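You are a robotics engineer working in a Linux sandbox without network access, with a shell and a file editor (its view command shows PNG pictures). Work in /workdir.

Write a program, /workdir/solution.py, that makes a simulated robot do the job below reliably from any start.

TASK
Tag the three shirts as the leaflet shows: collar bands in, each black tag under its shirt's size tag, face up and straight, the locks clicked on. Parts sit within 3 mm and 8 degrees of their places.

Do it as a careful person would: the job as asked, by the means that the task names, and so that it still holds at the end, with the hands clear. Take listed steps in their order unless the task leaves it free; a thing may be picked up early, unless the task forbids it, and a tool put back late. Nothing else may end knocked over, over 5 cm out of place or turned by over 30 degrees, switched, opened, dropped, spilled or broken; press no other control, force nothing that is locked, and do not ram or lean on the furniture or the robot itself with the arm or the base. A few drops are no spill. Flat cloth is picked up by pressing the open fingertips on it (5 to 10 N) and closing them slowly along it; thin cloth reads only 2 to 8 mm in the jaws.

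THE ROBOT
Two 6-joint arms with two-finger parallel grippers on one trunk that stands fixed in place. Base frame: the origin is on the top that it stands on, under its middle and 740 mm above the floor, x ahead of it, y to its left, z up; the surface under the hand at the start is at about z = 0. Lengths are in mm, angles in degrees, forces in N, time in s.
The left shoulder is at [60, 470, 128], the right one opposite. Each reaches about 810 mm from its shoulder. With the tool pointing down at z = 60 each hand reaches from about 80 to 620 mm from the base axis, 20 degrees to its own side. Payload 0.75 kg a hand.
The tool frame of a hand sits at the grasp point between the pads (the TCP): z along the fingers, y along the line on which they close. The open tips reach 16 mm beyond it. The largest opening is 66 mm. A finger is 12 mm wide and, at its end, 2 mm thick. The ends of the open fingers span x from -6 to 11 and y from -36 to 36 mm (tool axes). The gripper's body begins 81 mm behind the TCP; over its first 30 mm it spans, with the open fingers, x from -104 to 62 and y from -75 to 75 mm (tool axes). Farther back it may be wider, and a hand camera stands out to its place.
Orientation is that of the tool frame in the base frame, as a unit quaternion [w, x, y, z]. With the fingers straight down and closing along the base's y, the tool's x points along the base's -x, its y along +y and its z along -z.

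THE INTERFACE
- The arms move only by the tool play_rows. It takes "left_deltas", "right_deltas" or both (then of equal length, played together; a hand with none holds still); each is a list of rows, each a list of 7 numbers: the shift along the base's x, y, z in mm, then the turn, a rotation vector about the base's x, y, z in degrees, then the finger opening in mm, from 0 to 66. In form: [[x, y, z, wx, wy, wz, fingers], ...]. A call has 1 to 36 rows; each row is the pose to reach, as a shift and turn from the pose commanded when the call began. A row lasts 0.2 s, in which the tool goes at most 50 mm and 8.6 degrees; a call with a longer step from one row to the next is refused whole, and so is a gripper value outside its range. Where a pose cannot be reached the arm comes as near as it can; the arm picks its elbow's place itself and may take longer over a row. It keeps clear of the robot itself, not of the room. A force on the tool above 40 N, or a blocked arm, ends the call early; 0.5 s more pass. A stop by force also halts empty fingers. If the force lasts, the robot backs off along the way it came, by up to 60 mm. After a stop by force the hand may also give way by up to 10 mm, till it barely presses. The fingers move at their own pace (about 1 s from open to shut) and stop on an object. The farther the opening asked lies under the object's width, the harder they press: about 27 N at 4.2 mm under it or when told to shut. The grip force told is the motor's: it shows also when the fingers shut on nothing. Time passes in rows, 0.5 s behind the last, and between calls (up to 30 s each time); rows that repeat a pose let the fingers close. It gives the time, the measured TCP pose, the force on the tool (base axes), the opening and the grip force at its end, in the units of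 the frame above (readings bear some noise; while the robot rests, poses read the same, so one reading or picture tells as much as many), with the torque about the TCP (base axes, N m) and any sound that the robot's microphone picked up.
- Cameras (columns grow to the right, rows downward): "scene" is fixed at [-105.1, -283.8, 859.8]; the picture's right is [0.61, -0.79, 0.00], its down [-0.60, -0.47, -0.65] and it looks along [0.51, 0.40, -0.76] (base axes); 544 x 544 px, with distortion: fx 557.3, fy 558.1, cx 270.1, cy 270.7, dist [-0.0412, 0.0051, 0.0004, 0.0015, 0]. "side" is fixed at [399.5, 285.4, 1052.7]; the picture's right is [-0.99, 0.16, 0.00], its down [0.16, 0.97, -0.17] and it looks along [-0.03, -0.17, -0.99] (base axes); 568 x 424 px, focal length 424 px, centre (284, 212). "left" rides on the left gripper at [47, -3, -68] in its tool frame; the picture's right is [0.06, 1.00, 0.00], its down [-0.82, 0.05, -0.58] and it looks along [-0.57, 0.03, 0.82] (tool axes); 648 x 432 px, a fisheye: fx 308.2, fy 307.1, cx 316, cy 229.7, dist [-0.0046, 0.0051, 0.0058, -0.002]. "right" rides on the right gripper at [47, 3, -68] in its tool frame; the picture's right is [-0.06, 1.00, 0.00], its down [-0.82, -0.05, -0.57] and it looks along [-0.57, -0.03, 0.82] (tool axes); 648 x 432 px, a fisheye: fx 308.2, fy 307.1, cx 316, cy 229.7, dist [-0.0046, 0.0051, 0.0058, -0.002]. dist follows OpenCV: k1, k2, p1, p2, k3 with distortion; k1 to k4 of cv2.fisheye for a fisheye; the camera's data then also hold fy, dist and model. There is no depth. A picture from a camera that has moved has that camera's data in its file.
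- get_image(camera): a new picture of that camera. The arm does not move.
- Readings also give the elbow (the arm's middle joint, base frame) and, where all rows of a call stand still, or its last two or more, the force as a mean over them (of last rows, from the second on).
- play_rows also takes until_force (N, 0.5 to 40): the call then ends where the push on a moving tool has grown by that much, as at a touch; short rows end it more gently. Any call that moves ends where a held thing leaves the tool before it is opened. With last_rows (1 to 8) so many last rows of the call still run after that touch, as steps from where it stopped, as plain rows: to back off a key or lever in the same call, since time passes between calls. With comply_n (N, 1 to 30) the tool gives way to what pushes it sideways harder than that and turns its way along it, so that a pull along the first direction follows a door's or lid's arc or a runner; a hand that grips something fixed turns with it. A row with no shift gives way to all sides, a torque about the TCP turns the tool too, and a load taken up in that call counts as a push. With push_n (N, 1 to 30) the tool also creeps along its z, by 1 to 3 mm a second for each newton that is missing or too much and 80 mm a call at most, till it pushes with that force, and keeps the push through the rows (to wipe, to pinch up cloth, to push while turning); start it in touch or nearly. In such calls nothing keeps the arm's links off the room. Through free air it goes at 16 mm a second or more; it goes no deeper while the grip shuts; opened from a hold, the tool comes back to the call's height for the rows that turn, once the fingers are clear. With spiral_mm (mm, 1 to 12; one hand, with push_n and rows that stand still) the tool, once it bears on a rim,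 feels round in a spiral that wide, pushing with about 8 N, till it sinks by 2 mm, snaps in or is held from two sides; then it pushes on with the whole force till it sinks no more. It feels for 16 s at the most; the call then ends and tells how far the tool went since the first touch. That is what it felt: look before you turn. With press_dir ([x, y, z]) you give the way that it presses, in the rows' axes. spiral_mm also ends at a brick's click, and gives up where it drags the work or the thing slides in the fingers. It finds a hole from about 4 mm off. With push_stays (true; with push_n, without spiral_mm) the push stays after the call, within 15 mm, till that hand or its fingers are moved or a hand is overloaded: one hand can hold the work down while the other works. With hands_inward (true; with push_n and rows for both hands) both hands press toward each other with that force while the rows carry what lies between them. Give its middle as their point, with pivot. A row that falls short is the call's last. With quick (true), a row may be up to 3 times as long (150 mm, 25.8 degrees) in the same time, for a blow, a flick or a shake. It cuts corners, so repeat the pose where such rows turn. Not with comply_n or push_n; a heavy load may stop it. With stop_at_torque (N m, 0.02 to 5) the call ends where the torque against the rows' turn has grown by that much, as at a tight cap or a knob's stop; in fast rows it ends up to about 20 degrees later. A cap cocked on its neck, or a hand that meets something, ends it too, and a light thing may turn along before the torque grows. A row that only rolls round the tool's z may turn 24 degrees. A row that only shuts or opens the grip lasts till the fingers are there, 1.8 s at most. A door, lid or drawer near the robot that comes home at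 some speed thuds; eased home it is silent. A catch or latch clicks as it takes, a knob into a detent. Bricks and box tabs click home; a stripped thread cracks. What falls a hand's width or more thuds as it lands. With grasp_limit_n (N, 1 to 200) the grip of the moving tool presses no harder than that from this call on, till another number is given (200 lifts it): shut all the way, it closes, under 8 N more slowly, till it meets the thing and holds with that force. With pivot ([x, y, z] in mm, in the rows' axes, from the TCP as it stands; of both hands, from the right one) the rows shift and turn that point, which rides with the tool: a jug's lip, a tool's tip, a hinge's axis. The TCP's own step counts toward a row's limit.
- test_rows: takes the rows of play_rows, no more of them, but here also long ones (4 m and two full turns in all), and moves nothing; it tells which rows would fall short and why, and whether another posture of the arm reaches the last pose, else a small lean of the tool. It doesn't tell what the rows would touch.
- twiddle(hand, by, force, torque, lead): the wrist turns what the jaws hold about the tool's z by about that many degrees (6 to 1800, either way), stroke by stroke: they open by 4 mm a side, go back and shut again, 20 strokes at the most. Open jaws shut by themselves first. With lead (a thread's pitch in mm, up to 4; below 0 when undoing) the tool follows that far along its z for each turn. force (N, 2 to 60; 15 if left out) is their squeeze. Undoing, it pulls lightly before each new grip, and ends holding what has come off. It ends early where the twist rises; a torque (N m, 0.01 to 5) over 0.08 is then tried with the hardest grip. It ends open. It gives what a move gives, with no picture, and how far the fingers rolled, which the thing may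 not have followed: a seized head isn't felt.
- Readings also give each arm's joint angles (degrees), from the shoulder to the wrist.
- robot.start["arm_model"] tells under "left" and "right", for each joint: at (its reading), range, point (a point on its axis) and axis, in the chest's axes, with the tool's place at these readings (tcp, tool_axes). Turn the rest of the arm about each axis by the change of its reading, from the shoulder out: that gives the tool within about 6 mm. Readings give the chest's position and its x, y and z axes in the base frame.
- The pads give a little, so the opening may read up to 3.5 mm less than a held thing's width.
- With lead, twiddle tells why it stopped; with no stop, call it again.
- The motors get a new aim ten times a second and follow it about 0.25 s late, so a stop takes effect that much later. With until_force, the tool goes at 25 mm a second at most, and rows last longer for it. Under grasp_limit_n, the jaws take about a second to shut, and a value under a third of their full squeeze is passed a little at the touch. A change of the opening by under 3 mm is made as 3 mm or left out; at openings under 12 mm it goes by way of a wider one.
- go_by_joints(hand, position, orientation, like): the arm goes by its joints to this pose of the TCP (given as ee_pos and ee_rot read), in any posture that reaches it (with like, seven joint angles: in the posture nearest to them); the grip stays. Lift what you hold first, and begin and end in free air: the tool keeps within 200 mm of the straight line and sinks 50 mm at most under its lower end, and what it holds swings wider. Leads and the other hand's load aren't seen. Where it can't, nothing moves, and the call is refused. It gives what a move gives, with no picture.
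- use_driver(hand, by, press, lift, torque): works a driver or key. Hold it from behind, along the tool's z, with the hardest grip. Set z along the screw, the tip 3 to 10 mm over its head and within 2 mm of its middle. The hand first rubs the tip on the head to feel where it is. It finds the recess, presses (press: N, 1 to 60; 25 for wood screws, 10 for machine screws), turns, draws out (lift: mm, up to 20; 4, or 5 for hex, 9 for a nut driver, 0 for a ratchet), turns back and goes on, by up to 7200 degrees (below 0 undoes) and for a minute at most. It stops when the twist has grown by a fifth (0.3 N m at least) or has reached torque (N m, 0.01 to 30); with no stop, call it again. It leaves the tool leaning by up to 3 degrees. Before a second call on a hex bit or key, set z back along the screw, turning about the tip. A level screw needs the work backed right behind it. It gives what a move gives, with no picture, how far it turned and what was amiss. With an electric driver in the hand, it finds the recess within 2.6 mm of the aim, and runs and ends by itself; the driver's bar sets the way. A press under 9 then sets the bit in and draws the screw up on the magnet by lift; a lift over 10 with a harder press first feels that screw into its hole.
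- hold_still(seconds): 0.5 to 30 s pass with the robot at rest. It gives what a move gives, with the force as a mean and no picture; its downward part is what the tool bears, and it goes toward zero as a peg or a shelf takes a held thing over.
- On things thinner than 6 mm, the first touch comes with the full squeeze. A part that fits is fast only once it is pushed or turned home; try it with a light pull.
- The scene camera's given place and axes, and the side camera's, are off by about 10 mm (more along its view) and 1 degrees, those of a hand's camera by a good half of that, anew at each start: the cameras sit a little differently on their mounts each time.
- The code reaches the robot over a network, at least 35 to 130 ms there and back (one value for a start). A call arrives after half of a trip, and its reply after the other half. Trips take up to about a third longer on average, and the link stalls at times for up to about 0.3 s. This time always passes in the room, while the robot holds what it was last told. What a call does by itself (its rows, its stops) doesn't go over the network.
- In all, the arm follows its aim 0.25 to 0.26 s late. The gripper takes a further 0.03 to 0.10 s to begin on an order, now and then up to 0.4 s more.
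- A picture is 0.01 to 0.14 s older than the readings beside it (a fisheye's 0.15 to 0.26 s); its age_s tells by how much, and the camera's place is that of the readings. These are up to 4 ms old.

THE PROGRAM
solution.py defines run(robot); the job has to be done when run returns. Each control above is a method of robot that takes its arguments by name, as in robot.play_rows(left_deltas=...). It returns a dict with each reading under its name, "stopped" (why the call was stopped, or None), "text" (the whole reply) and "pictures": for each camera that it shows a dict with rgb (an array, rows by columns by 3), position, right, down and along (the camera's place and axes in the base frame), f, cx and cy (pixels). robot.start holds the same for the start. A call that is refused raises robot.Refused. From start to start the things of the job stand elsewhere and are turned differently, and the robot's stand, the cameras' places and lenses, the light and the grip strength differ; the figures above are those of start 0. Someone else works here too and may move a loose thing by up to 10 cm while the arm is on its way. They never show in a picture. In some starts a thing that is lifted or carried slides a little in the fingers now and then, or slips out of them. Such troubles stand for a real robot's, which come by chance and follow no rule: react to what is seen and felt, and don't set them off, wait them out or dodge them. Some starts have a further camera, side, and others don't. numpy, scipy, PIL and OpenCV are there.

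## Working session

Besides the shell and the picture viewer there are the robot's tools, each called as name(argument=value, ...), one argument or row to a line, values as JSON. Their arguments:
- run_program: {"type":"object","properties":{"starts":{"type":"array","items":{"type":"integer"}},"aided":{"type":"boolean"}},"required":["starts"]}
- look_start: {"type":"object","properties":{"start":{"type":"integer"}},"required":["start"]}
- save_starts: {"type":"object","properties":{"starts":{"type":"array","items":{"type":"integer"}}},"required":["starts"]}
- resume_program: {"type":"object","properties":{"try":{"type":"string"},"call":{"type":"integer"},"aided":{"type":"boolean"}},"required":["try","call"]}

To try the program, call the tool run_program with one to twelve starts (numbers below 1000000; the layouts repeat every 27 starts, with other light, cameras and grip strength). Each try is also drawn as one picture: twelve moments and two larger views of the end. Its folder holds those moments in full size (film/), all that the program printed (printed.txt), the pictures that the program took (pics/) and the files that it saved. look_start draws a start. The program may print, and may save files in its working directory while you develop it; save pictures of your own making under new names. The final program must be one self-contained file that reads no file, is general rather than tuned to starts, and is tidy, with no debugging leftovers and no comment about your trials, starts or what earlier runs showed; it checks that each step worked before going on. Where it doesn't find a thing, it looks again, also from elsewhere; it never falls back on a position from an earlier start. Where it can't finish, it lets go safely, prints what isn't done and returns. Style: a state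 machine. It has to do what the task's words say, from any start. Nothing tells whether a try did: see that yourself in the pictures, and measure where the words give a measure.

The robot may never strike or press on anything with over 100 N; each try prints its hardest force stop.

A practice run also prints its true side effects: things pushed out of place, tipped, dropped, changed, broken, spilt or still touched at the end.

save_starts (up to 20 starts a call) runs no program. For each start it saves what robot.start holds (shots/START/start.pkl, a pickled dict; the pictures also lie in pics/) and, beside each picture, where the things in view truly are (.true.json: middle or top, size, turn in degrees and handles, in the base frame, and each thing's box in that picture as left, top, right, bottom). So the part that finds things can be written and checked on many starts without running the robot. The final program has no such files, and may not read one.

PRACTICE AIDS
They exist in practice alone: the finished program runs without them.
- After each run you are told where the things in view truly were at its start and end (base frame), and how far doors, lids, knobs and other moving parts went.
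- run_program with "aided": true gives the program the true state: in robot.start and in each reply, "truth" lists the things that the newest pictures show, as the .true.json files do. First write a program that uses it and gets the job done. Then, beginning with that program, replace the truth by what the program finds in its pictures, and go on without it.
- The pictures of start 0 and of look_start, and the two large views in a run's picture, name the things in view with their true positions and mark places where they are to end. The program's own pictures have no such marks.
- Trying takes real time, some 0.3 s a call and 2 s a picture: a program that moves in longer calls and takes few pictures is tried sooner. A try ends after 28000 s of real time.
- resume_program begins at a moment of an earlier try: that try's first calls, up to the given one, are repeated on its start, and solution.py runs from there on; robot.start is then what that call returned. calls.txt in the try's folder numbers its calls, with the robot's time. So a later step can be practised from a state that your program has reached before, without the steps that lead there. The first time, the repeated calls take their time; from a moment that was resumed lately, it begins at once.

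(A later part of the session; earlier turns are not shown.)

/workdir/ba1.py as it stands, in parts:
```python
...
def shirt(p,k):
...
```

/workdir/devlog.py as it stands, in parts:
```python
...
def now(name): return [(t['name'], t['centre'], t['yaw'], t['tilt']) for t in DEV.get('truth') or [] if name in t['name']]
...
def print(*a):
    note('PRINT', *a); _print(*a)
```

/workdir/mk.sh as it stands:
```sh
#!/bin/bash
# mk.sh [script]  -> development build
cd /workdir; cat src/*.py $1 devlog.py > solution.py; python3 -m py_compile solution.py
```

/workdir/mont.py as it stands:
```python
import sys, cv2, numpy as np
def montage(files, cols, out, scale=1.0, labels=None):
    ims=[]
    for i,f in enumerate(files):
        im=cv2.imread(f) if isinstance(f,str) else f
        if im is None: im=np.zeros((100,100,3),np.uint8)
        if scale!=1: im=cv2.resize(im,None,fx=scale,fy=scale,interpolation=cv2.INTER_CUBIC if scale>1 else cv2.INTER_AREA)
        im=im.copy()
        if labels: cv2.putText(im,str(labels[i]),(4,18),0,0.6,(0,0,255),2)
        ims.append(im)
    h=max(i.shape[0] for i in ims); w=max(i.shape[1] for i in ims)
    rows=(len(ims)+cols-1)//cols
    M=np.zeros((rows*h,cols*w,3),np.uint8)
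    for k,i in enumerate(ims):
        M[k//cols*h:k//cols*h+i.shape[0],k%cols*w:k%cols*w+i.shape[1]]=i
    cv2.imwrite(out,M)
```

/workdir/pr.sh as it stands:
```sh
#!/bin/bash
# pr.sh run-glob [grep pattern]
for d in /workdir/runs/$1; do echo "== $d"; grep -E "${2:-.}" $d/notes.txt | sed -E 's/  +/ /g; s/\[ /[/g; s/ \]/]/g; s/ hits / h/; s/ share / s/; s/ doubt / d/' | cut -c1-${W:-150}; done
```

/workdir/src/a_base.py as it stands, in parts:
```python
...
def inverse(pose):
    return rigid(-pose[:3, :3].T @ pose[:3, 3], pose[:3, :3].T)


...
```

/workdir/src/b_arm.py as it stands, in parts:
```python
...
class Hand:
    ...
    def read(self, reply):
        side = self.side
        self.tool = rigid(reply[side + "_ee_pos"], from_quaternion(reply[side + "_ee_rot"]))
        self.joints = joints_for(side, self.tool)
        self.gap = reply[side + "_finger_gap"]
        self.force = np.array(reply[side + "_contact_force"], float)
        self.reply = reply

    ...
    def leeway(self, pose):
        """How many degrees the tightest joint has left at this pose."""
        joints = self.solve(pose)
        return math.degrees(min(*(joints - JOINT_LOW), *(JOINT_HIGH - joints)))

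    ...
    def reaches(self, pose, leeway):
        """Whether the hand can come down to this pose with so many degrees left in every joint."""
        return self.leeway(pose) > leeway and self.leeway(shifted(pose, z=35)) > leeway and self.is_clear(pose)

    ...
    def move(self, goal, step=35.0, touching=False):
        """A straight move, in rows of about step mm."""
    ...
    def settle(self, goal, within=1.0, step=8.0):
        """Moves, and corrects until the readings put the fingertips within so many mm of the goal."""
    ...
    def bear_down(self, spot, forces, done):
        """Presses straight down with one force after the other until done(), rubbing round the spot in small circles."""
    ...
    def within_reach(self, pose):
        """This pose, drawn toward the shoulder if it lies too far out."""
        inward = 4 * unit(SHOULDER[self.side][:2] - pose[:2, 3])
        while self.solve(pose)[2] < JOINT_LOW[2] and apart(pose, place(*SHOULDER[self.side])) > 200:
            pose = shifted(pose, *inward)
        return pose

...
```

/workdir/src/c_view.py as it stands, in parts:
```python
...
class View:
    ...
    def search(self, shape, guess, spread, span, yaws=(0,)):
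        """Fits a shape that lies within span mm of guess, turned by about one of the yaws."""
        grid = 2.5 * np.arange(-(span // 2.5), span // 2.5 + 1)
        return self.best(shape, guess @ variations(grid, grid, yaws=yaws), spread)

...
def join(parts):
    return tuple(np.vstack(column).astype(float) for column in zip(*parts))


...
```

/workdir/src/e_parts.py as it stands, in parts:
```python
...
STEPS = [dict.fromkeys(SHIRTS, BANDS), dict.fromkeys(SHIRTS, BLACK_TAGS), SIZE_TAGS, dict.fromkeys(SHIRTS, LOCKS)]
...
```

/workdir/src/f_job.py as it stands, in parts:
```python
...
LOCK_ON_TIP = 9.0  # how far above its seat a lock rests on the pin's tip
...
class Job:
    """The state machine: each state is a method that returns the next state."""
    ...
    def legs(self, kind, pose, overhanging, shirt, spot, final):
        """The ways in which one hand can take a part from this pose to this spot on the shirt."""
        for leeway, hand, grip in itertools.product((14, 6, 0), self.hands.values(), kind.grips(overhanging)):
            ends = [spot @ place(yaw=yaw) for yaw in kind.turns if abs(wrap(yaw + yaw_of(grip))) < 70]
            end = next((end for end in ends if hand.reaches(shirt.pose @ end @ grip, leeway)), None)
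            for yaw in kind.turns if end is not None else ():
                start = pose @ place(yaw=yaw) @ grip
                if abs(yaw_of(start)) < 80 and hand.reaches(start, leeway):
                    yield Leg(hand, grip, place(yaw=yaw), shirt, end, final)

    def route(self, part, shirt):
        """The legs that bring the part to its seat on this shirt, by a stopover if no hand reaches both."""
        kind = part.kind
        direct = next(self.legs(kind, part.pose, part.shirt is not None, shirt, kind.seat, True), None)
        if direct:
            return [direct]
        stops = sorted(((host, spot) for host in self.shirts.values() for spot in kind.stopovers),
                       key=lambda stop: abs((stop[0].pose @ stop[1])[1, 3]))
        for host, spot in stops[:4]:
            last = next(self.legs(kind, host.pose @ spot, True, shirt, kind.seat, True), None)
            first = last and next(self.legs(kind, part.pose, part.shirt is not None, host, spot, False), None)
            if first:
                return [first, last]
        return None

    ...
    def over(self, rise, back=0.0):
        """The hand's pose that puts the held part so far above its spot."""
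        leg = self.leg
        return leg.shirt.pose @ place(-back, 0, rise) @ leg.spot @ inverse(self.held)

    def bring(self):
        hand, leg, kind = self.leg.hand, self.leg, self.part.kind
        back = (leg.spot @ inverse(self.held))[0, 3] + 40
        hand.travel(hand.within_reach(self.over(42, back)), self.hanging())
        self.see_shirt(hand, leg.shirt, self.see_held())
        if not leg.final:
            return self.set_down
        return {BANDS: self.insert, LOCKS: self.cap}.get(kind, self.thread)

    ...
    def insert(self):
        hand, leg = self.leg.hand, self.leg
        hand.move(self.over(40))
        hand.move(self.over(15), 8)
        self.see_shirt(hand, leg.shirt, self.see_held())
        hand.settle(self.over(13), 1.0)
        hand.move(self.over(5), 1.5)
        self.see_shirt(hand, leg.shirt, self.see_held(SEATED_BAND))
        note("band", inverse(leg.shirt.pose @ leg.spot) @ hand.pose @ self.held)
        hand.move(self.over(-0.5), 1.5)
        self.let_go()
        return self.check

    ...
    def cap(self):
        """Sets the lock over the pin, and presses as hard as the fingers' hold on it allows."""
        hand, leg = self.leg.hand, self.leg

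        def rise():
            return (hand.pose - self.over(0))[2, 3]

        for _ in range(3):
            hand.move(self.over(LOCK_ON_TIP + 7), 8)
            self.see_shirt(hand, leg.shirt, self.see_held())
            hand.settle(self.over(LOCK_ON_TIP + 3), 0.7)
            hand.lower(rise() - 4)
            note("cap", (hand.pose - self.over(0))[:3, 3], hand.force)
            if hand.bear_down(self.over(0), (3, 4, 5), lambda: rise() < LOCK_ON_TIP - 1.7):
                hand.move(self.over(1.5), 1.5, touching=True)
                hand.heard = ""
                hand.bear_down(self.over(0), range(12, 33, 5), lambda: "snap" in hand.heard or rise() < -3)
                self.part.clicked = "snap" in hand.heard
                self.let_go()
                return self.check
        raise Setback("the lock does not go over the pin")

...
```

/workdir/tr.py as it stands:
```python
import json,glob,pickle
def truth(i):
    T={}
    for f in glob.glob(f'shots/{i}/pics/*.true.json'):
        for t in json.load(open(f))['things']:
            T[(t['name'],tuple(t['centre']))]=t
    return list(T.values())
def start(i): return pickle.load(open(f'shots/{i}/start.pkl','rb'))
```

```bash
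cd /workdir && W=120 ./pr.sh '032_start8' 'spot lock|part lock|choose|PRINT|lost'; W=120 ./pr.sh '028_start9' 'spot lock|part lock|PRINT|lost' | head -30;  W=120 ./pr.sh '028_start10' 'spot lock|part lock|lost' | head
```

```text
== /workdir/runs/032_start8
c30 v14 spot lock h44 s0.88 d1.81/0.98 [490.4 -132.3 19.1 -0. 0. -0.1]
c30 v14 spot lock h42 s0.84 d1.99/0.98 [525.5 -175.4 19.2 -0. 0.1 -0.1]
c30 v17 spot lock h46 s0.92 d1.96/0.95 [528.4 -93.8 18.6 0. 0.1 0.]
c30 v17 choose lock right grip [0. 0. -9. -0. -16. 0.] turn -0 -> 4 [-100. -58. 13. -0.] final False
c32 v18 part lock h47 s0.94 d1.22/0.47 [1.1 2.2 -1.3 0. -0. -0.1]
c34 v19 part lock h48 s0.96 d0.68/0.45 [-0.2 -0.6 0.1 0. -0. -0.]
c49 v22 choose lock left grip [0. 0. -9. -0. -16. 0.] turn -0 -> 6 [0. 0. 20. -0.] final True
c53 v23 part lock h46 s0.92 d1.28/0.48 [-0.3 0.6 -1.4 0. 0.1 0.]
c55 v24 part lock h46 s0.92 d0.81/0.46 [0.9 -0.2 0.2 -0. 0.1 -0.1]
c83 v29 choose lock right grip [0. 0. -9. -0. -16. 0.] turn -0 -> 4 [0. 0. 20. -0.] final True
c86 v30 part lock h46 s0.92 d1.22/0.48 [-0.4 0.2 -1. 0. -0. -0.]
c88 v31 part lock h44 s0.88 d0.76/0.46 [0.9 0.2 0.3 -0. -0.1 0.1]
c120 v36 choose lock right grip [0. 0. -9. -0. -16. 0.] turn -0 -> 8 [0. 0. 20. -0.] final True
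c122 v37 part lock h24 s0.48 d1.79/0.50 [-1.4 -17.2 -0. 0. -0. 0.]
c122 v37 PRINT Setback: the lock is not where it was
c127 v40 lost [525.5 -175.4 19. -0. 0. 0.] [('tag lock', [339.0, 238.0, 35.0], 83.0, 0), ('tag lock', [326.0, 25.0, 35.0
c131 v44 spot lock h46 s0.92 d1.87/0.92 [519.5 -103.2 18.4 0. -0. -0.1]
c131 v44 choose lock right grip [0. 0. -9. -0. -16. 0.] turn -0 -> 8 [0. 0. 20. -0.] final True
c133 v45 part lock h46 s0.92 d1.20/0.47 [0.8 0.7 -1.3 0. -0. -0.]
c135 v46 part lock h46 s0.92 d0.71/0.46 [0.6 -0.1 0.9 0. -0.1 -0.]
== /workdir/runs/028_start9
c30 v19 spot lock h45 s0.90 d1.84/0.98 [473. -161.9 19. 0. 0.1 -0.]
c30 v19 spot lock h43 s0.86 d1.81/0.98 [507.7 -120.6 19.1 -0. 0.1 -0.1]
c30 v19 spot lock h39 s0.78 d1.88/0.98 [508.9 -203.5 19.2 0. 0.1 -0.]
c297 v138 part lock h45 s0.90 d1.41/0.49 [3.1 2.8 -2.7 0. -0. -0.]
c299 v139 part lock h20 s0.40 d1.57/0.49 [-0.4 -3.5 0.1 -0. 0. -0.]
c299 v139 PRINT Setback: the lock is not where it was
c305 v142 lost [510.8 -117.8 16.3 -0. -0. -0.] [('tag lock', [493.0, -78.0, 12.0], 96.0, 0), ('tag lock', [475.0, -158.0
c307 v144 spot lock h45 s0.90 d1.86/0.97 [491.6 -81. 18.3 0. -0. -0.1]
c309 v145 part lock h46 s0.92 d1.41/0.48 [1.3 1.3 -3. 0. -0. -0.]
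c311 v146 part lock h47 s0.94 d0.77/0.46 [1.4 0.5 -1.3 -0. -0.1 0.]
c328 v150 part lock h46 s0.92 d1.15/0.47 [-0.3 0.2 -2. -0. -0. 0.]
c330 v151 part lock h46 s0.92 d0.58/0.45 [0.7 0.5 -0.2 0. -0. -0.]
c358 v156 PRINT Setback: the left arm was stopped: stopped in row 3 (left hand): the force on the tool passed its limit 
c379 v162 part lock h46 s0.92 d1.38/0.48 [2.6 2.1 -3.2 0. -0. -0.]
c381 v163 part lock h48 s0.96 d0.72/0.46 [0.9 0.9 -0.9 -0. -0. 0.1]
c425 v168 PRINT Setback: the lock did not click
c428 v171 PRINT The lock does not sit on shirt 4.
c432 v173 lost [302.5 50.6 45.7 1.9 0.2 -0.3] [('tag lock', [295.0, 265.0, 35.0], 113.0, 0), ('tag lock', [289.0, 41.0, 
c456 v191 spot lock h36 s0.72 d2.30/0.98 [553.3 -166.1 19.2 -0. 0.1 -0.]
c458 v192 part lock h47 s0.94 d1.42/0.48 [2.5 2.6 -3.2 0. -0.1 0.]
c460 v193 part lock h49 s0.98 d0.77/0.46 [1.4 0.5 -1.8 -0. -0. 0.]
c494 v198 PRINT Setback: the right arm was stopped: stopped in row 3 (right hand): the force on the tool passed its limi
c516 v204 part lock h24 s0.48 d1.75/0.49 [11.8 5.5 0.4 -0. 0. -0.]
c516 v204 PRINT Setback: the lock is not where it was
c521 v207 lost [553.3 -166.1 19. -0. 0. 0.] [('tag lock', [295.0, 265.0, 35.0], 113.0, 0), ('tag lock', [289.0, 41.0, 32
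c534 v219 spot lock h35 s0.70 d2.43/0.99 [565.7 79.7 19.4 -0. -0.1 0.]
c536 v220 part lock h24 s0.48 d1.61/0.50 [9. 13.8 -0.2 -0. 0. -0.]
c536 v220 PRINT Setback: the lock is not where it was
c541 v223 lost [565.7 79.7 19. -0. 0. 0.] [('tag lock', [295.0, 265.0, 35.0], 113.0, 0), ('tag lock', [289.0, 41.0, 32.0
== /workdir/runs/028_start10
c30 v19 spot lock h44 s0.88 d1.84/0.98 [468. -179.1 18.8 -0. 0.1 -0.1]
c30 v19 spot lock h47 s0.94 d1.80/0.97 [502. -136.3 19.1 -0. 0. -0.1]
c30 v19 spot lock h43 s0.86 d1.82/0.98 [505. -220. 19. -0. 0.1 -0.1]
c271 v132 part lock h47 s0.94 d1.29/0.48 [3.5 0.2 -2.7 -0. -0. 0.]
c273 v133 part lock h48 s0.96 d0.69/0.45 [1.5 0.9 -0.9 -0. -0. 0.1]
c290 v137 part lock h45 s0.90 d1.10/0.47 [-0.4 -0.1 0.3 0. 0. 0.]
c292 v138 part lock h44 s0.88 d0.62/0.46 [-0. 0.3 0.4 0. 0. 0.1]
c328 v146 part lock h45 s0.90 d1.29/0.47 [3.2 0.2 -2.9 0. -0. -0.]
c330 v147 part lock h47 s0.94 d0.66/0.45 [0.7 0.9 -0.4 -0. -0. 0.1]
```

```bash
cd /workdir && cat plan.py; python3 - <<'E'
p='src/f_job.py'; s=open(p).read()
s=s.replace("hand.settle(self.over(LOCK_ON_TIP + 3), 0.7)","hand.settle(self.over(LOCK_ON_TIP + 3, -1), 0.7)")
s=s.replace("if hand.bear_down(self.over(0), (3, 4, 5)","if hand.bear_down(self.over(0, -1), (3, 4, 5)")
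s=s.replace("hand.move(self.over(1.5), 1.5, touching=True)","hand.move(self.over(1.5, -1), 1.5, touching=True)")
s=s.replace("hand.bear_down(self.over(0), range(12, 33, 5)","hand.bear_down(self.over(0, -1), range(12, 33, 5)")
s=s.replace("hand.reaches(shirt.pose @ end @ grip, leeway)), None)","hand.reaches(shirt.pose @ end @ grip, 14)), None)")
s=s.replace("        hand.move(self.over(40))\n","        hand.move(hand.within_reach(self.over(40)))\n")
s=s.replace('''        stops = sorted(((host, spot) for host in self.shirts.values() for spot in kind.stopovers),
                       key=lambda stop: abs((stop[0].pose @ stop[1])[1, 3]))
        for host, spot in stops[:4]:
''','''        for host, spot in self.stopovers(kind)[:4]:
''')
s=s.replace('''    def route(self, part, shirt):''','''    def stopovers(self, kind):
        """The spots on the shirts where such a part can be put down for a while, those between the arms first."""
        return sorted(((host, spot) for host in self.shirts.values() for spot in kind.stopovers),
                      key=lambda stop: abs((stop[0].pose @ stop[1])[1, 3]))

    def route(self, part, shirt):''')
s=s.replace('''        back = (leg.spot @ inverse(self.held))[0, 3] + 40
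''','''        for host, spot in self.stopovers(kind):
            if hand.leeway(self.over(15)) < 0:
                leg.shirt, leg.spot, leg.final = host, spot, False
        back = (leg.spot @ inverse(self.held))[0, 3] + 40
''')
open(p,'w').write(s)
E
python3 plan.py 2>&1 | tail -30 | cut -c1-200
```

```text
from off import *
import sys
import off; off.note=lambda *a: None
class Rob:
    def __init__(s,i): s.start=tr.start(i); s.n=0
    def test_rows(s,**kw):
        s.n+=1
        rows=list(kw.values())[0]; h=s.job.hands['left']; d=np.array(rows[-1])
        p=rigid(h.aim[:3,3]+d[:3],turn(np.radians(d[3:6]))@h.aim[:3,:3])@TIP_IN_TOOL
        o=p[:2,3]-[60,470]; ln=-np.degrees(np.arcsin((about_z(-math.radians(yaw_of(p)))@p[:3,:3])[0,2])); ok=np.linalg.norm(o)>119+12+0.65*abs(wrap(yaw_of(p)-np.degrees(np.arctan2(o[1],o[0]))))+1.1*max(ln+14,0)
        return dict(text='' if ok else 'fall short')
for i in range(27):
    r=Rob(i); job=Job(r); r.job=job
    for t in tr.truth(i):
        n, (x, y, z), yaw = t['name'], t['centre'], t['yaw'] + 90
        if n == 'shirt board':
            for size, dy in ((6, 212), (4, 0), (8, -212)): job.shirts[size] = Shirt(size); job.shirts[size].pose = place(x, y, SHIRT_TOP, yaw) @ place(38, dy)
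        elif n == 'collar band': job.parts.append(Part(BANDS, place(x, y, 20, wrap(yaw, 180))))
        elif n == 'tag lock': job.parts.append(Part(LOCKS, place(x, y, 19)))
        elif n.endswith(' tag'):
            k = BLACK_TAGS if 'black' in n else SIZE_TAGS[dict(six=6, four=4, eight=8)[n.split()[1]]]
            job.parts.append(Part(k, place(x, y, 14.5, yaw) @ place(-k.middle)))
    out=[]; t0=time.time()
    try:
        while job.choose()==job.pick:
            L,p=job.leg,job.part
            lean=-np.degrees(np.arcsin((about_z(-math.radians(yaw_of(L.grip)))@L.grip[:3,:3])[0,2]))
            lw=min(L.hand.leeway(p.pose@L.turned@L.grip),L.hand.leeway(L.shirt.pose@L.spot@L.grip))
            out.append(f"{p.kind.name[:1] if p.kind in (BANDS,LOCKS,BLACK_TAGS) else p.kind.name[5]}{L.hand.side[0].upper()}{lean:.0f}"+(f"y{yaw_of(L.spot@L.grip):.0f}" if abs(yaw_of(L.spot@L.grip))>1 else '')+('>' if L.final else '~')+str(L.shirt.size)+('!%d'%lw if lw<14 else ''))
            if L.final: L.shirt.wears.append(p.kind); job.parts.remove(p)
            else: p.pose,p.shirt=L.shirt.pose@L.spot,L.shirt
    except Setback as e: out.append(str(e)+str(len(job.parts)))
    print(i,len(out),' '.join(out),'%d tests %.0fs'%(r.n,time.time()-t0))
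0 15 cL-10~4 cR10>8 cL10>6 cL10>4 bL16>6 bL16>4 bR27>8!8 8L16~4 8R10>8 6L16>6 4R16>4 lR16~4 lL16>6 lR16>4 lR16>8 3 tests 0s
1 15 cL10~4 cR10>8 cL10>4 cL10>6 bL16>6 bL16>4 bR27>8!6 8L16~4 8R10>8 6L16>6 4R16>4 lR16~4 lL16>6 lR16y20>4 lR16>8 1 tests 0s
2 15 cL-20~4 cR10>8 cL10>6 cL10>4 bL16>6 bL16>4 bR27>8!11 8L16~4 8R10>8 6L16>6 4R16>4 lR16~4 lL16>6 lR16>4 lR16>8 4 tests 0s
3 15 cL10~4 cR10>8 cL-10y20>6 cL10>4 bL16>6 bL16>4 bR22>8 8L16~4 8R10>8 6L22>6 4R16>4 lR16~4 lL16>6 lR16>4 lR16>8 10 tests 0s
4 15 cL10~4 cR10>8 cL-20y20>4 cL10>6 bL16>6 bL16>4 bR27>8!9 8L16~4 8R10>8 6L16>6 4R16>4 lR16~4 lL16>6 lR16>4 lR16>8 12 tests 0s
5 16 cL-20~4 cR10>8 cL10>6 cL10>4 bL27~4 bR10>8 bL16>6 bL16>4 8L16~4 8R10>8 6L16>6 4R22>4 lR16~4 lL16>6 lR16y20>4 lR16>8 38 tests 0s
6 15 cL10~4 cR10>8 cL-10>6 cL10>4 bL16>6 bL16>4 bR27>8!6 8L16~4 8R10>8 6L16>6 4R22>4 lR16~4 lL16>6 lR16y40>4 lR16>8 3 tests 0s
7 16 cL10~4 cR10>8 cL10>6 cL10>4 bL22~4 bR10>8 bL16>6 bL16>4 8L16~4 8R10>8 6L16>6 4R27>4 lR16~4 lL16>6 lR16y40>4 lR16>8 1 tests 0s
8 16 cL10~4 cR10>8 cL-20y20>4 cL10>6 bL16~4 bR10>8 bL16>6 bL16>4 8L16~4 8R10>8 6L16>6 4R27>4 lR16~4 lL16>6 lR16>4 lR16>8 38 tests 1s
9 16 cL10~4 cR10>8 cL-20>6 cL10>4 bL16~4 bR10>8 bL16>6 bL16>4 8L16~4 8R10>8 6L16>6 4R22>4 lR16~4 lL16>6 lR16>4 lR16>8 10 tests 0s
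10 15 cL-10~4 cR10>8 cL10>6 cL10>4 bL16>6 bL16>4 bR27>8!10 8L16~4 8R10>8 6L16>6 4R16>4 lR16~4 lL16>6 lR16>4 lR16>8 3 tests 0s
11 15 cL10~4 cR10>8 cL-20y20>4 cL10>6 bL16>6 bL16>4 bR22>8 8L16~4 8R10>8 6L22>6 4R22>4 lR16~4 lL16>6 lR16y40>4 lR16>8 12 tests 0s
12 15 cL-20y-20~4 cR10>8 cL10>6 cL10>4 bL16~4 bR10>8 bL16>6 bL16>4 8L16~4 8R10>8 6L16>6 4L22>4 lL28>6!9 lR16y20>4 lR16>8 57 tests 0s
13 14 cL-10y40>8 cL10>4 cL10>6 bL16>6 bL16>4 bL16>8 6L16>6 4L22>4 8L16>8 lR22~8 lL16>6 lR16~8 lL16>4 lR16>8 25 tests 0s
14 16 cL10~4 cR10>8 cL10>6 cL10>4 bL16~4 bR10>8 bL16>6 bL16>4 8L16~4 8R10>8 6L16>6 4R27>4 lR16~4 lL16>6 lR16y20>4 lR16>8 1 tests 0s
15 15 cL10~4 cR10>8 cL-0>6 cL10>4 bL16>6 bL16>4 bR27>8 8L16~4 8R10>8 6L16>6 4R16>4 lR16~4 lL16>6 lR16y20>4 lR16>8 1 tests 0s
16 16 cL10~4 cR10>8 cL-0>4 cL10>6 bL22~4 bR10>8 bL16>6 bL16>4 8L16~4 8R10>8 6L16>6 4R22>4 lR16~4 lL16>6 lR16y20>4 lR16>8 1 tests 0s
17 16 cL10~4 cR10>8 cL10>6 cL10>4 bL22~4 bR10>8 bL16>6 bL16>4 8L16~4 8R10>8 6L16>6 4R22>4 lR16~4 lL16>6 lR16>4 lR16>8 1 tests 0s
18 15 cL10~4 cR10>8 cL-20>4 cL10>6 bL16>6 bL16>4 bR27>8!7 8L16~4 8R10>8 6L16>6 4R22>4 lR16~4 lL16>6 lR16y20>4 lR16>8 5 tests 0s
19 16 cL10~4 cR10>8 cL10>4 cL10>6 bL16~4 bR10>8 bL16>6 bL16>4 8L16~4 8R10>8 6L16>6 4R27>4 lR16~4 lL16>6 lR16>4 lR16>8 1 tests 0s
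20 15 cL10~4 cR10>8 cL-0>6 cL10>4 bL16~4 bR10>8 bL16>6 bL16>4 8L16~4 8R10>8 6L16>6 4L16>4 lL28>6!10 lR16>4 lR16>8 3 tests 0s
21 15 cL10~4 cR10>8 cL10>6 cL10>4 bL16>6 bL16>4 bR27>8!6 8L16~4 8R10>8 6L16>6 4R16>4 lR16~4 lL16>6 lR16>4 lR16>8 1 tests 0s
22 15 cL10~4 cR10>8 cL-0>4 cL10>6 bL16>6 bL16>4 bR27>8 8L16~4 8R10>8 6L16>6 4R22>4 lR16~4 lL16>6 lR16y20>4 lR16>8 1 tests 0s
23 15 cL-20~4 cR10>8 cL10>6 cL10>4 bL16~4 bR10>8 bL16>6 bL16>4 8L16~4 8R10>8 6L16>6 4L22>4 lL28>6!6 lR16y20>4 lR16>8 5 tests 0s
24 15 cL-0y-20~4 cR10>8 cL10>6 cL10>4 bL16>6 bL16>4 bR27>8!9 8L16~4 8R10>8 6L16>6 4R16>4 lR16~4 lL16>6 lR16>4 lR16>8 38 tests 0s
25 15 cL-0~4 cR10>8 cL10>6 cL10>4 bL16>6 bL16>4 bR27>8!9 8L16~4 8R10>8 6L16>6 4R27>4 lR16~4 lL16>6 lR16y40>4 lR16>8 1 tests 0s
26 15 cL10~4 cR10>8 cL-0>4 cL10>6 bL16>6 bL16>4 bR27>8!6 8L16~4 8R10>8 6L16>6 4R16>4 lR16~4 lL16>6 lR16y20>4 lR16>8 1 tests 0s
```

```bash
cd /workdir && cat > skip.py <<'E'
_seek = Job.seek
def seek(self):
    part, shirt = self.part, self.leg.shirt
    names = dict(collar='band', black='black', size='size', lock='lock')
    _seek(self); self.setbacks = 0
    if any(math.dist(t[1][:2], self.lost[:2, 3]) < 110 and t[3] < 1 and t[1][2] in (10, 12) for t in now(names[part.kind.name.split()[0]])): return self.survey
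    next(s for s in [shirt, *self.shirts.values()] if part.kind not in s.wears and any(step[s.size] is part.kind for step in STEPS)).wears.append(part.kind)
    return self.choose
Job.seek = seek
E
./mk.sh skip.py
```

```text
(no output)
```

run_program(
  starts=[13,14,15,16,17,18,19,20],
  aided=true,
)

```text
start 13: the program ran to its end; ended at 159 s after 107 calls; force stops 0; side effects: none; picture: runs/033_start13/film.png
truly, at the start (base frame, mm): shirt board middle [281.0, 172.0, 20.0], turned -95.0 degrees; collar band middle [137.0, 586.0, 10.0], turned -95.0 degrees; black hang tag middle [499.0, 450.0, 14.0], turned -90.0 degrees; size six tag middle [501.0, 204.0, 14.0], turned -90.0 degrees; collar band middle [225.0, 584.0, 10.0], turned -102.0 degrees; black hang tag middle [499.0, 286.0, 14.0], turned -90.0 degrees; size four tag middle [503.0, 40.0, 14.0], turned -90.0 degrees; collar band middle [428.0, 578.0, 10.0], turned -55.0 degrees; black hang tag middle [499.0, 122.0, 14.0], turned -90.0 degrees; size eight tag middle [499.0, 368.0, 14.0], turned -90.0 degrees; tag lock middle [520.0, -40.0, 12.0], turned 90.0 degrees; tag lock middle [484.0, -82.0, 12.0], turned 90.0 degrees; tag lock middle [520.0, -124.0, 12.0], turned 90.0 degrees; square post middle [455.0, -725.0, 94.0], turned -90.0 degrees; white string cone middle [460.0, -648.0, 58.0], turned 90.0 degrees; red string cone middle [460.0, -560.0, 58.0], turned 90.0 degrees
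truly, at the end (base frame, mm): shirt board middle [281.0, 172.0, 20.0], turned -95.0 degrees; collar band middle [137.0, 586.0, 10.0], turned -95.0 degrees; black hang tag middle [499.0, 450.0, 14.0], turned -90.0 degrees; size six tag middle [501.0, 204.0, 14.0], turned -90.0 degrees; collar band middle [363.0, 164.0, 32.0], turned -96.0 degrees; black hang tag middle [499.0, 286.0, 14.0], turned -90.0 degrees; size four tag middle [503.0, 40.0, 14.0], turned -90.0 degrees; collar band middle [384.0, 376.0, 32.0], turned -95.0 degrees; black hang tag middle [499.0, 122.0, 14.0], turned -90.0 degrees; size eight tag middle [499.0, 368.0, 14.0], turned -90.0 degrees; tag lock middle [520.0, -40.0, 12.0], turned 90.0 degrees; tag lock middle [484.0, -82.0, 12.0], turned 90.0 degrees; tag lock middle [520.0, -124.0, 12.0], turned 90.0 degrees; thumb nut middle [310.0, -325.0, 7.0], turned 90.0 degrees; thumb nut middle [250.0, -325.0, 7.0], turned 90.0 degrees; eyelet middle [370.0, -325.0, 8.0], turned 90.0 degrees
Setback: the left arm did not get where it was sent
Setback: row 1 steps farther than a row can; nothing moved
Setback: row 1 steps farther than a row can; nothing moved
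Setback: row 1 steps farther than a row can; nothing moved
Setback: row 1 steps farther than a row can; nothing moved
Setback: row 1 steps farther than a row can; nothing moved
Setback: row 1 steps farther than a row can; nothing moved
Setback: row 1 steps farther than a row can; nothing moved
Setback: row 1 steps farther than a row can; nothing moved

start 14: the program ran to its end; ended at 763 s after 392 calls; force stops 0; side effects: none; picture: runs/033_start14/film.png
truly, at the start (base frame, mm): shirt board middle [278.0, 60.0, 20.0], turned -87.0 degrees; collar band middle [231.0, 449.0, 10.0], turned -98.0 degrees; black hang tag middle [510.0, 398.0, 14.0], turned -93.0 degrees; size six tag middle [501.0, 152.0, 14.0], turned -93.0 degrees; collar band middle [315.0, 495.0, 10.0], turned -94.0 degrees; black hang tag middle [503.0, 234.0, 14.0], turned -93.0 degrees; size four tag middle [496.0, -12.0, 14.0], turned -93.0 degrees; collar band middle [396.0, 496.0, 10.0], turned -86.0 degrees; black hang tag middle [495.0, 70.0, 14.0], turned -93.0 degrees; size eight tag middle [507.0, 316.0, 14.0], turned -93.0 degrees; tag lock middle [509.0, -92.0, 12.0], turned 87.0 degrees; tag lock middle [471.0, -133.0, 12.0], turned 87.0 degrees; tag lock middle [505.0, -176.0, 12.0], turned 87.0 degrees; tag rack middle [501.0, 118.0, 7.0], turned -93.0 degrees; tagging leaflet middle [683.0, 95.0, 133.0], turned -89.0 degrees; eyelet middle [370.0, -425.0, 8.0], turned 90.0 degrees
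truly, at the end (base frame, mm): shirt board middle [278.0, 60.0, 20.0], turned -87.0 degrees; collar band middle [373.0, -148.0, 32.0], turned -87.0 degrees; black hang tag middle [266.0, 272.0, 25.0], turned -87.0 degrees; size six tag middle [272.0, 273.0, 25.0], turned -87.0 degrees; collar band middle [349.0, 277.0, 32.0], turned -88.0 degrees; black hang tag middle [179.0, 53.0, 24.0], turned -82.0 degrees; size four tag middle [285.0, 60.0, 26.0], turned -87.0 degrees; collar band middle [361.0, 64.0, 32.0], turned -87.0 degrees; black hang tag middle [212.0, 55.0, 25.0], turned -88.0 degrees; size eight tag middle [178.0, 53.0, 25.0], turned -87.0 degrees; tag lock middle [303.0, 275.0, 35.0], turned 82.0 degrees; tag lock middle [315.0, 62.0, 35.0], turned 90.0 degrees; tag lock middle [326.0, -151.0, 35.0], turned 71.0 degrees; thumb nut middle [310.0, -425.0, 7.0], turned 90.0 degrees; thumb nut middle [250.0, -425.0, 7.0], turned 90.0 degrees; eyelet middle [370.0, -425.0, 8.0], turned 90.0 degrees
Setback: the left arm was stopped: stopped in row 9 (left hand): the held thing left the tool; the commanded pose is now the measured one
Setback: the fingers missed the black tag
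Setback: the right arm was stopped: stopped in row 5 (right hand): the held thing left the tool; the commanded pose is now the measured one

start 15: the program ran to its end; ended at 783 s after 392 calls; force stops 0; side effects: none; picture: runs/033_start15/film.png
truly, at the start (base frame, mm): shirt board middle [272.0, 72.0, 20.0], turned -87.0 degrees; collar band middle [218.0, 500.0, 10.0], turned -73.0 degrees; black hang tag middle [491.0, 319.0, 14.0], turned -89.0 degrees; size six tag middle [498.0, 73.0, 14.0], turned -89.0 degrees; collar band middle [317.0, 497.0, 10.0], turned -100.0 degrees; black hang tag middle [495.0, 155.0, 14.0], turned -89.0 degrees; size four tag middle [504.0, -91.0, 14.0], turned -89.0 degrees; collar band middle [446.0, 481.0, 10.0], turned -70.0 degrees; black hang tag middle [498.0, -9.0, 14.0], turned -89.0 degrees; size eight tag middle [493.0, 237.0, 14.0], turned -89.0 degrees; tag lock middle [523.0, -171.0, 12.0], turned 91.0 degrees; tag lock middle [487.0, -213.0, 12.0], turned 91.0 degrees; tag lock middle [524.0, -255.0, 12.0], turned 91.0 degrees; thumb nut middle [310.0, -425.0, 7.0], turned 90.0 degrees; tag rack middle [500.0, 39.0, 7.0], turned -89.0 degrees; eyelet middle [370.0, -425.0, 8.0], turned 90.0 degrees
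truly, at the end (base frame, mm): shirt board middle [272.0, 72.0, 20.0], turned -87.0 degrees; collar band middle [345.0, 288.0, 32.0], turned -88.0 degrees; black hang tag middle [261.0, 285.0, 25.0], turned -88.0 degrees; size six tag middle [267.0, 285.0, 25.0], turned -87.0 degrees; collar band middle [355.0, 75.0, 32.0], turned -87.0 degrees; black hang tag middle [272.0, 72.0, 25.0], turned -87.0 degrees; size four tag middle [279.0, 72.0, 25.0], turned -88.0 degrees; collar band middle [364.0, -137.0, 32.0], turned -87.0 degrees; black hang tag middle [281.0, -140.0, 25.0], turned -87.0 degrees; size eight tag middle [285.0, -141.0, 25.0], turned -87.0 degrees; tag lock middle [299.0, 286.0, 35.0], turned 97.0 degrees; tag lock middle [309.0, 74.0, 35.0], turned 116.0 degrees; tag lock middle [319.0, -139.0, 35.0], turned 94.0 degrees; thumb nut middle [310.0, -425.0, 7.0], turned 90.0 degrees; thumb nut middle [250.0, -425.0, 7.0], turned 90.0 degrees; eyelet middle [370.0, -425.0, 8.0], turned 90.0 degrees

start 16: the program ran to its end; ended at 782 s after 396 calls; force stops 0; side effects: none; picture: runs/033_start16/film.png
truly, at the start (base frame, mm): shirt board middle [285.0, 71.0, 20.0], turned -86.0 degrees; collar band middle [223.0, 466.0, 10.0], turned -89.0 degrees; black hang tag middle [496.0, 363.0, 14.0], turned -90.0 degrees; size six tag middle [497.0, 117.0, 14.0], turned -90.0 degrees; collar band middle [309.0, 490.0, 10.0], turned -107.0 degrees; black hang tag middle [495.0, 199.0, 14.0], turned -90.0 degrees; size four tag middle [498.0, -47.0, 14.0], turned -90.0 degrees; collar band middle [515.0, 473.0, 10.0], turned -77.0 degrees; black hang tag middle [495.0, 35.0, 14.0], turned -90.0 degrees; size eight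 tag middle [496.0, 281.0, 14.0], turned -90.0 degrees; tag lock middle [515.0, -127.0, 12.0], turned 90.0 degrees; tag lock middle [479.0, -169.0, 12.0], turned 90.0 degrees; tag lock middle [515.0, -211.0, 12.0], turned 90.0 degrees; tag rack middle [498.0, 83.0, 7.0], turned -90.0 degrees; tagging leaflet middle [663.0, 91.0, 133.0], turned -90.0 degrees; thumb nut middle [310.0, -425.0, 7.0], turned 90.0 degrees
truly, at the end (base frame, mm): shirt board middle [285.0, 71.0, 20.0], turned -86.0 degrees; collar band middle [367.0, 78.0, 32.0], turned -86.0 degrees; black hang tag middle [269.0, 284.0, 25.0], turned -86.0 degrees; size six tag middle [276.0, 283.0, 25.0], turned -86.0 degrees; collar band middle [353.0, 289.0, 32.0], turned -86.0 degrees; black hang tag middle [284.0, 72.0, 25.0], turned -86.0 degrees; size four tag middle [293.0, 72.0, 25.0], turned -86.0 degrees; collar band middle [383.0, -135.0, 32.0], turned -86.0 degrees; black hang tag middle [299.0, -142.0, 25.0], turned -86.0 degrees; size eight tag middle [303.0, -142.0, 25.0], turned -86.0 degrees; tag lock middle [307.0, 286.0, 35.0], turned 118.0 degrees; tag lock middle [322.0, 73.0, 35.0], turned 115.0 degrees; tag lock middle [337.0, -139.0, 35.0], turned 95.0 degrees; thumb nut middle [310.0, -425.0, 7.0], turned 90.0 degrees; thumb nut middle [250.0, -425.0, 7.0], turned 90.0 degrees; eyelet middle [370.0, -425.0, 8.0], turned 90.0 degrees

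start 17: the program ran to its end; ended at 840 s after 423 calls; force stops 0; side effects: none; picture: runs/033_start17/film.png
truly, at the start (base frame, mm): shirt board middle [284.0, 37.0, 20.0], turned -95.0 degrees; collar band middle [228.0, 486.0, 10.0], turned -81.0 degrees; black hang tag middle [508.0, 362.0, 14.0], turned -91.0 degrees; size six tag middle [504.0, 116.0, 14.0], turned -91.0 degrees; collar band middle [329.0, 504.0, 10.0], turned -87.0 degrees; black hang tag middle [504.0, 198.0, 14.0], turned -91.0 degrees; size four tag middle [503.0, -48.0, 14.0], turned -91.0 degrees; collar band middle [438.0, 476.0, 10.0], turned -79.0 degrees; black hang tag middle [501.0, 34.0, 14.0], turned -91.0 degrees; size eight tag middle [506.0, 280.0, 14.0], turned -91.0 degrees; tag lock middle [518.0, -128.0, 12.0], turned 89.0 degrees; tag lock middle [481.0, -169.0, 12.0], turned 89.0 degrees; tag lock middle [516.0, -212.0, 12.0], turned 89.0 degrees; tag rack middle [505.0, 82.0, 7.0], turned -91.0 degrees; thumb nut middle [310.0, -425.0, 7.0], turned 90.0 degrees; eyelet middle [370.0, -425.0, 8.0], turned 90.0 degrees
truly, at the end (base frame, mm): shirt board middle [284.0, 37.0, 20.0], turned -95.0 degrees; collar band middle [348.0, -183.0, 32.0], turned -96.0 degrees; black hang tag middle [355.0, 292.0, 38.0], turned -83.0 degrees; size six tag middle [307.0, 248.0, 30.0], turned -91.0 degrees; collar band middle [385.0, 241.0, 32.0], turned -96.0 degrees; black hang tag middle [283.0, 37.0, 25.0], turned -95.0 degrees; size four tag middle [292.0, 36.0, 25.0], turned -95.0 degrees; collar band middle [367.0, 30.0, 32.0], turned -96.0 degrees; black hang tag middle [264.0, -175.0, 25.0], turned -95.0 degrees; size eight tag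 middle [269.0, -176.0, 25.0], turned -95.0 degrees; tag lock middle [339.0, 245.0, 39.0], turned 66.0 degrees; tag lock middle [320.0, 34.0, 35.0], turned 83.0 degrees; tag lock middle [302.0, -179.0, 35.0], turned 82.0 degrees; thumb nut middle [310.0, -425.0, 7.0], turned 90.0 degrees; thumb nut middle [250.0, -425.0, 7.0], turned 90.0 degrees; eyelet middle [370.0, -425.0, 8.0], turned 90.0 degrees
Setback: the left arm was stopped: stopped in row 9 (left hand): the held thing left the tool; the commanded pose is now the measured one
The black tag does not sit on shirt 6.
The size 6 tag does not sit on shirt 6.
The lock does not sit on shirt 6.

start 18: the program ran to its end; ended at 750 s after 382 calls; force stops 0; side effects: none; picture: runs/033_start18/film.png
truly, at the start (base frame, mm): shirt board middle [264.0, 75.0, 20.0], turned -93.0 degrees; collar band middle [203.0, 482.0, 10.0], turned -106.0 degrees; black hang tag middle [506.0, 347.0, 14.0], turned -91.0 degrees; size six tag middle [502.0, 101.0, 14.0], turned -91.0 degrees; collar band middle [329.0, 504.0, 10.0], turned -93.0 degrees; black hang tag middle [502.0, 183.0, 14.0], turned -91.0 degrees; size four tag middle [500.0, -63.0, 14.0], turned -91.0 degrees; collar band middle [499.0, 450.0, 10.0], turned -74.0 degrees; black hang tag middle [498.0, 19.0, 14.0], turned -91.0 degrees; size eight tag middle [504.0, 265.0, 14.0], turned -91.0 degrees; tag lock middle [515.0, -143.0, 12.0], turned 89.0 degrees; tag lock middle [478.0, -184.0, 12.0], turned 89.0 degrees; tag lock middle [513.0, -227.0, 12.0], turned 89.0 degrees; tag rack middle [502.0, 67.0, 7.0], turned -91.0 degrees; tagging leaflet middle [684.0, 65.0, 133.0], turned -87.0 degrees; eyelet middle [370.0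, -425.0, 8.0], turned 90.0 degrees
truly, at the end (base frame, mm): shirt board middle [264.0, 75.0, 20.0], turned -93.0 degrees; collar band middle [347.0, 70.0, 32.0], turned -94.0 degrees; black hang tag middle [275.0, 288.0, 25.0], turned -93.0 degrees; size six tag middle [281.0, 288.0, 25.0], turned -93.0 degrees; collar band middle [359.0, 283.0, 32.0], turned -93.0 degrees; black hang tag middle [264.0, 75.0, 25.0], turned -93.0 degrees; size four tag middle [271.0, 74.0, 25.0], turned -93.0 degrees; collar band middle [335.0, -143.0, 32.0], turned -94.0 degrees; black hang tag middle [251.0, -137.0, 25.0], turned -94.0 degrees; size eight tag middle [256.0, -138.0, 25.0], turned -93.0 degrees; tag lock middle [313.0, 286.0, 35.0], turned 85.0 degrees; tag lock middle [301.0, 73.0, 35.0], turned 106.0 degrees; tag lock middle [289.0, -140.0, 35.0], turned 85.0 degrees; thumb nut middle [310.0, -425.0, 7.0], turned 90.0 degrees; thumb nut middle [250.0, -425.0, 7.0], turned 90.0 degrees; eyelet middle [370.0, -425.0, 8.0], turned 90.0 degrees

start 19: the program ran to its end; ended at 809 s after 413 calls; force stops 0; side effects: none; picture: runs/033_start19/film.png
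truly, at the start (base frame, mm): shirt board middle [276.0, 39.0, 20.0], turned -85.0 degrees; collar band middle [234.0, 459.0, 10.0], turned -102.0 degrees; black hang tag middle [499.0, 385.0, 14.0], turned -91.0 degrees; size six tag middle [497.0, 139.0, 14.0], turned -91.0 degrees; collar band middle [329.0, 471.0, 10.0], turned -90.0 degrees; black hang tag middle [497.0, 221.0, 14.0], turned -91.0 degrees; size four tag middle [497.0, -25.0, 14.0], turned -91.0 degrees; collar band middle [447.0, 497.0, 10.0], turned -111.0 degrees; black hang tag middle [494.0, 57.0, 14.0], turned -91.0 degrees; size eight tag middle [498.0, 303.0, 14.0], turned -91.0 degrees; tag lock middle [513.0, -105.0, 12.0], turned 89.0 degrees; tag lock middle [476.0, -146.0, 12.0], turned 89.0 degrees; tag lock middle [511.0, -189.0, 12.0], turned 89.0 degrees; tag rack middle [498.0, 105.0, 7.0], turned -91.0 degrees; tagging leaflet middle [677.0, 115.0, 133.0], turned -95.0 degrees; eyelet middle [370.0, -425.0, 8.0], turned 90.0 degrees
truly, at the end (base frame, mm): shirt board middle [276.0, 39.0, 20.0], turned -85.0 degrees; collar band middle [378.0, -165.0, 32.0], turned -86.0 degrees; black hang tag middle [256.0, 252.0, 25.0], turned -85.0 degrees; size six tag middle [264.0, 252.0, 25.0], turned -86.0 degrees; collar band middle [359.0, 46.0, 32.0], turned -85.0 degrees; black hang tag middle [276.0, 38.0, 25.0], turned -84.0 degrees; size four tag middle [283.0, 40.0, 25.0], turned -85.0 degrees; collar band middle [340.0, 259.0, 32.0], turned -85.0 degrees; black hang tag middle [294.0, -172.0, 25.0], turned -85.0 degrees; size eight tag middle [298.0, -173.0, 25.0], turned -85.0 degrees; tag lock middle [294.0, 255.0, 35.0], turned 93.0 degrees; tag lock middle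 [313.0, 43.0, 35.0], turned 93.0 degrees; tag lock middle [332.0, -169.0, 35.0], turned 98.0 degrees; thumb nut middle [310.0, -425.0, 7.0], turned 90.0 degrees; thumb nut middle [250.0, -425.0, 7.0], turned 90.0 degrees; eyelet middle [370.0, -425.0, 8.0], turned 90.0 degrees

start 20: the program ran to its end; ended at 760 s after 392 calls; force stops 0; side effects: none; picture: runs/033_start20/film.png
truly, at the start (base frame, mm): shirt board middle [258.0, 50.0, 20.0], turned -89.0 degrees; collar band middle [217.0, 488.0, 10.0], turned -59.0 degrees; black hang tag middle [494.0, 472.0, 14.0], turned -89.0 degrees; size six tag middle [502.0, 226.0, 14.0], turned -89.0 degrees; collar band middle [326.0, 486.0, 10.0], turned -104.0 degrees; black hang tag middle [498.0, 308.0, 14.0], turned -89.0 degrees; size four tag middle [508.0, 62.0, 14.0], turned -89.0 degrees; collar band middle [404.0, 476.0, 10.0], turned -90.0 degrees; black hang tag middle [502.0, 144.0, 14.0], turned -89.0 degrees; size eight tag middle [496.0, 390.0, 14.0], turned -89.0 degrees; tag lock middle [527.0, -18.0, 12.0], turned 91.0 degrees; tag lock middle [492.0, -61.0, 12.0], turned 91.0 degrees; tag lock middle [529.0, -102.0, 12.0], turned 91.0 degrees; tag rack middle [504.0, 192.0, 7.0], turned -89.0 degrees; tagging leaflet middle [678.0, 89.0, 133.0], turned -90.0 degrees; thumb nut middle [310.0, -425.0, 7.0], turned 90.0 degrees
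truly, at the end (base frame, mm): shirt board middle [258.0, 50.0, 20.0], turned -89.0 degrees; collar band middle [335.0, 264.0, 32.0], turned -89.0 degrees; black hang tag middle [252.0, 262.0, 25.0], turned -89.0 degrees; size six tag middle [259.0, 263.0, 25.0], turned -89.0 degrees; collar band middle [341.0, 51.0, 32.0], turned -90.0 degrees; black hang tag middle [257.0, 50.0, 25.0], turned -89.0 degrees; size four tag middle [265.0, 50.0, 25.0], turned -89.0 degrees; collar band middle [345.0, -162.0, 32.0], turned -89.0 degrees; black hang tag middle [262.0, -163.0, 25.0], turned -89.0 degrees; size eight tag middle [266.0, -162.0, 25.0], turned -89.0 degrees; tag lock middle [290.0, 264.0, 35.0], turned 130.0 degrees; tag lock middle [295.0, 51.0, 35.0], turned 93.0 degrees; tag lock middle [300.0, -162.0, 35.0], turned 92.0 degrees; thumb nut middle [310.0, -425.0, 7.0], turned 90.0 degrees; thumb nut middle [250.0, -425.0, 7.0], turned 90.0 degrees; eyelet middle [370.0, -425.0, 8.0], turned 90.0 degrees
Setback: the collar band is not where it was
```

```bash
cd /workdir && cat > t.py <<'E'
from off import *
import re
for d in sorted(glob.glob('runs/033_*'))+sorted(glob.glob('runs/024_start[56]'))+sorted(glob.glob('runs/028_*')):
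    D=pickle.load(open(d+'/log.pkl','rb')); n=0; t0=0; out=[]
    for l in D['notes']:
        c=int(l.split()[0][1:]); t=D['calls'][c-1][2].get('time_s') if c else 0
        if ' gap ' in l: n+=1; t0=t
        m=re.search(r'held (.*) hits (\d+) share ([\d.]+).*\[(.*)\]',l)
        if m:
            v=np.array(m[4].split(),float)
            if np.abs(v[:3]).max()>3 or np.abs(v[3:]).max()>4: out.append(f'   #{n} +{t-t0:.0f}s c{c} {m[1]} s{m[3]} {v}')
        if 'left the tool' in l: out.append(f'   #{n} +{t-t0:.1f}s c{c} DROP')
    print(d,len(out)); print('\n'.join(out[:10])) if out else 0
E
python3 t.py | sed -E 's/  +/ /g; s/\[ /[/g; s/ \]/]/g'; W=150 ./pr.sh '033_start14' '.' | grep -v filter | grep -n -B6 -A14 'left the tool' | cut -d- -f2- | cut -c1-130 | head -60
```

```text
runs/033_start13 0
c124 v81 part black tag h65 s0.97 d0.52/0.76 [0.3 0.8 1.1 -0. -0.5 0.3]
c126 v82 part black tag h70 s0.97 d0.13/0.47 [-0.1 0.2 -0.3 -0.1 0.3 -0.1]
c128 v82 gap 54.7
c130 v83 held black tag h55 s0.87 d0.16/0.44 [-1.6 -0.6 -0.8 -0.5 1.2 -0.2]
c132 v84 held black tag h56 s0.89 d0.15/0.47 [0.2 0. -0.2 -0. -1.1 0.1]
c132 v84 shirt 4 h50 s0.94 d0.28/0.32 [-0.2 -0.4 -0. 0. 0.1 -0.]
86:c133 v84 PRINT Setback: the left arm was stopped: stopped in row 9 (left hand): the held thing left the tool; the commanded pos
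c142 v87 lost [215.9 56.2 32. 2.7 -0.2 -0.1] [('black hang tag', [510.0, 398.0, 14.0], -93.0, 0), ('black hang tag', [503.0, 234.0
c142 v87 choose black tag left grip [-37. 0. -4. -0. -16. 0.] turn -0 -> 4 [-99. 0. 3. -0.] final False
c144 v88 part black tag h67 s1.00 d0.52/0.74 [0.8 2.9 0.7 -0.2 -0.2 0.2]
c146 v89 part black tag h72 s0.95 d0.12/0.44 [-0.3 0.5 0.1 0.1 0.2 0.1]
c149 v89 gap 54.7
c151 v90 held black tag h67 s0.93 d0.12/0.42 [-0.2 -0.4 0.2 -0.1 -0.2 0.1]
c153 v91 held black tag h65 s0.90 d0.13/0.46 [-0. 0. 0. -0. -0.1 0.]
c153 v91 shirt 4 h49 s0.98 d0.31/0.37 [-0.2 0.3 0.1 0.1 -0.1 -0.]
c155 v92 held black tag h62 s0.86 d0.15/0.60 [0. -0. -0. -0. 0. -0.1]
c158 v92 choose black tag right grip [-69. 0. -4. -0. -10. 0.] turn -0 -> 8 [0. 0. 3. -0.] final True
c162 v93 part black tag h62 s0.76 d0.31/1.05 [-2.3 -1.9 3.1 0.4 0.5 0.]
c164 v94 part black tag h59 s0.72 d0.23/0.75 [-0.1 0.2 -0.8 -0.1 -1.2 0.3]
c167 v94 gap 0.0
c167 v94 PRINT Setback: the fingers missed the black tag
-
c208 v109 shirt 4 h58 s0.97 d0.25/0.31 [0.4 -0.3 0.3 -0.1 -0.1 -0.1]
c210 v110 held size 8 tag h95 s1.00 d0.09/0.33 [-0. 0. -0. 0. 0. -0.]
c213 v110 choose size 8 tag right grip [-61. 0. -4. -0. -10. 0.] turn -0 -> 8 [0. 0. 4. -0.] final True
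c217 v111 part size 8 tag h94 s0.89 d0.25/0.74 [-0.5 -1.7 1.5 0. -2.5 0.4]
c219 v112 part size 8 tag h96 s0.91 d0.15/0.42 [0.3 0.2 -0.5 -0.1 -0.1 0.2]
c221 v112 gap 54.7
128:c222 v112 PRINT Setback: the right arm was stopped: stopped in row 5 (right hand): the held thing left the tool; the commanded
c231 v115 lost [212.1 52.4 50.4 2.6 -2.5 0.3] [('size six tag', [501.0, 152.0, 14.0], -93.0, 0), ('size four tag', [496.0, -12.0, 
c231 v115 choose size 6 tag left grip [-31. 0. -4. -0. -16. 0.] turn -0 -> 6 [0. 0. 4. -0.] final True
c234 v116 part size 6 tag h96 s0.98 d0.19/0.71 [-0.1 0.9 0.8 -0.4 0.1 0.4]
c236 v117 part size 6 tag h103 s0.97 d0.10/0.41 [-0.1 0.4 0.2 -0.1 -0. 0.]
c238 v117 gap 54.7
c240 v118 held size 6 tag h83 s0.92 d0.09/0.33 [0.4 0.5 0.1 -0. -0.1 -0.]
c242 v119 held size 6 tag h82 s0.91 d0.10/0.33 [-0. -0. 0.1 -0. -0. -0.]
c242 v119 shirt 6 h52 s0.96 d0.35/0.38 [0.1 0.5 0.2 -0. -0.3 0.2]
c244 v120 held size 6 tag h90 s1.00 d0.09/0.33 [-0. -0. 0. 0. -0. 0.]
c244 v120 shirt 6 h62 s0.95 d0.24/0.30 [-0.1 -0.2 -0.2 -0.1 0.2 -0.1]
c247 v121 held size 6 tag h87 s0.97 d0.09/0.34 [0. 0. 0. -0. -0.1 0.]
c247 v121 shirt 6 h67 s0.96 d0.20/0.22 [-0.1 0.2 -0. 0. -0.1 -0.]
c247 v121 hole [0.2 -0.4 11.9 0.1 0.2 0.1]
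c252 v122 shirt 6 h101 s0.99 d0.18/0.21 [0.2 -0.3 -0.3 0. 0.2 -0.1]Traceback (most recent call last):
  File "/workdir/t.py", line 11, in <module>
    if np.abs(v[:3]).max()>3 or np.abs(v[3:]).max()>4: out.append(f'   #{n} +{t-t0:.0f}s c{c} {m[1]} s{m[3]} {v}')
                                                                              ~^~~
TypeError: unsupported operand type(s) for -: 'NoneType' and 'float'
```

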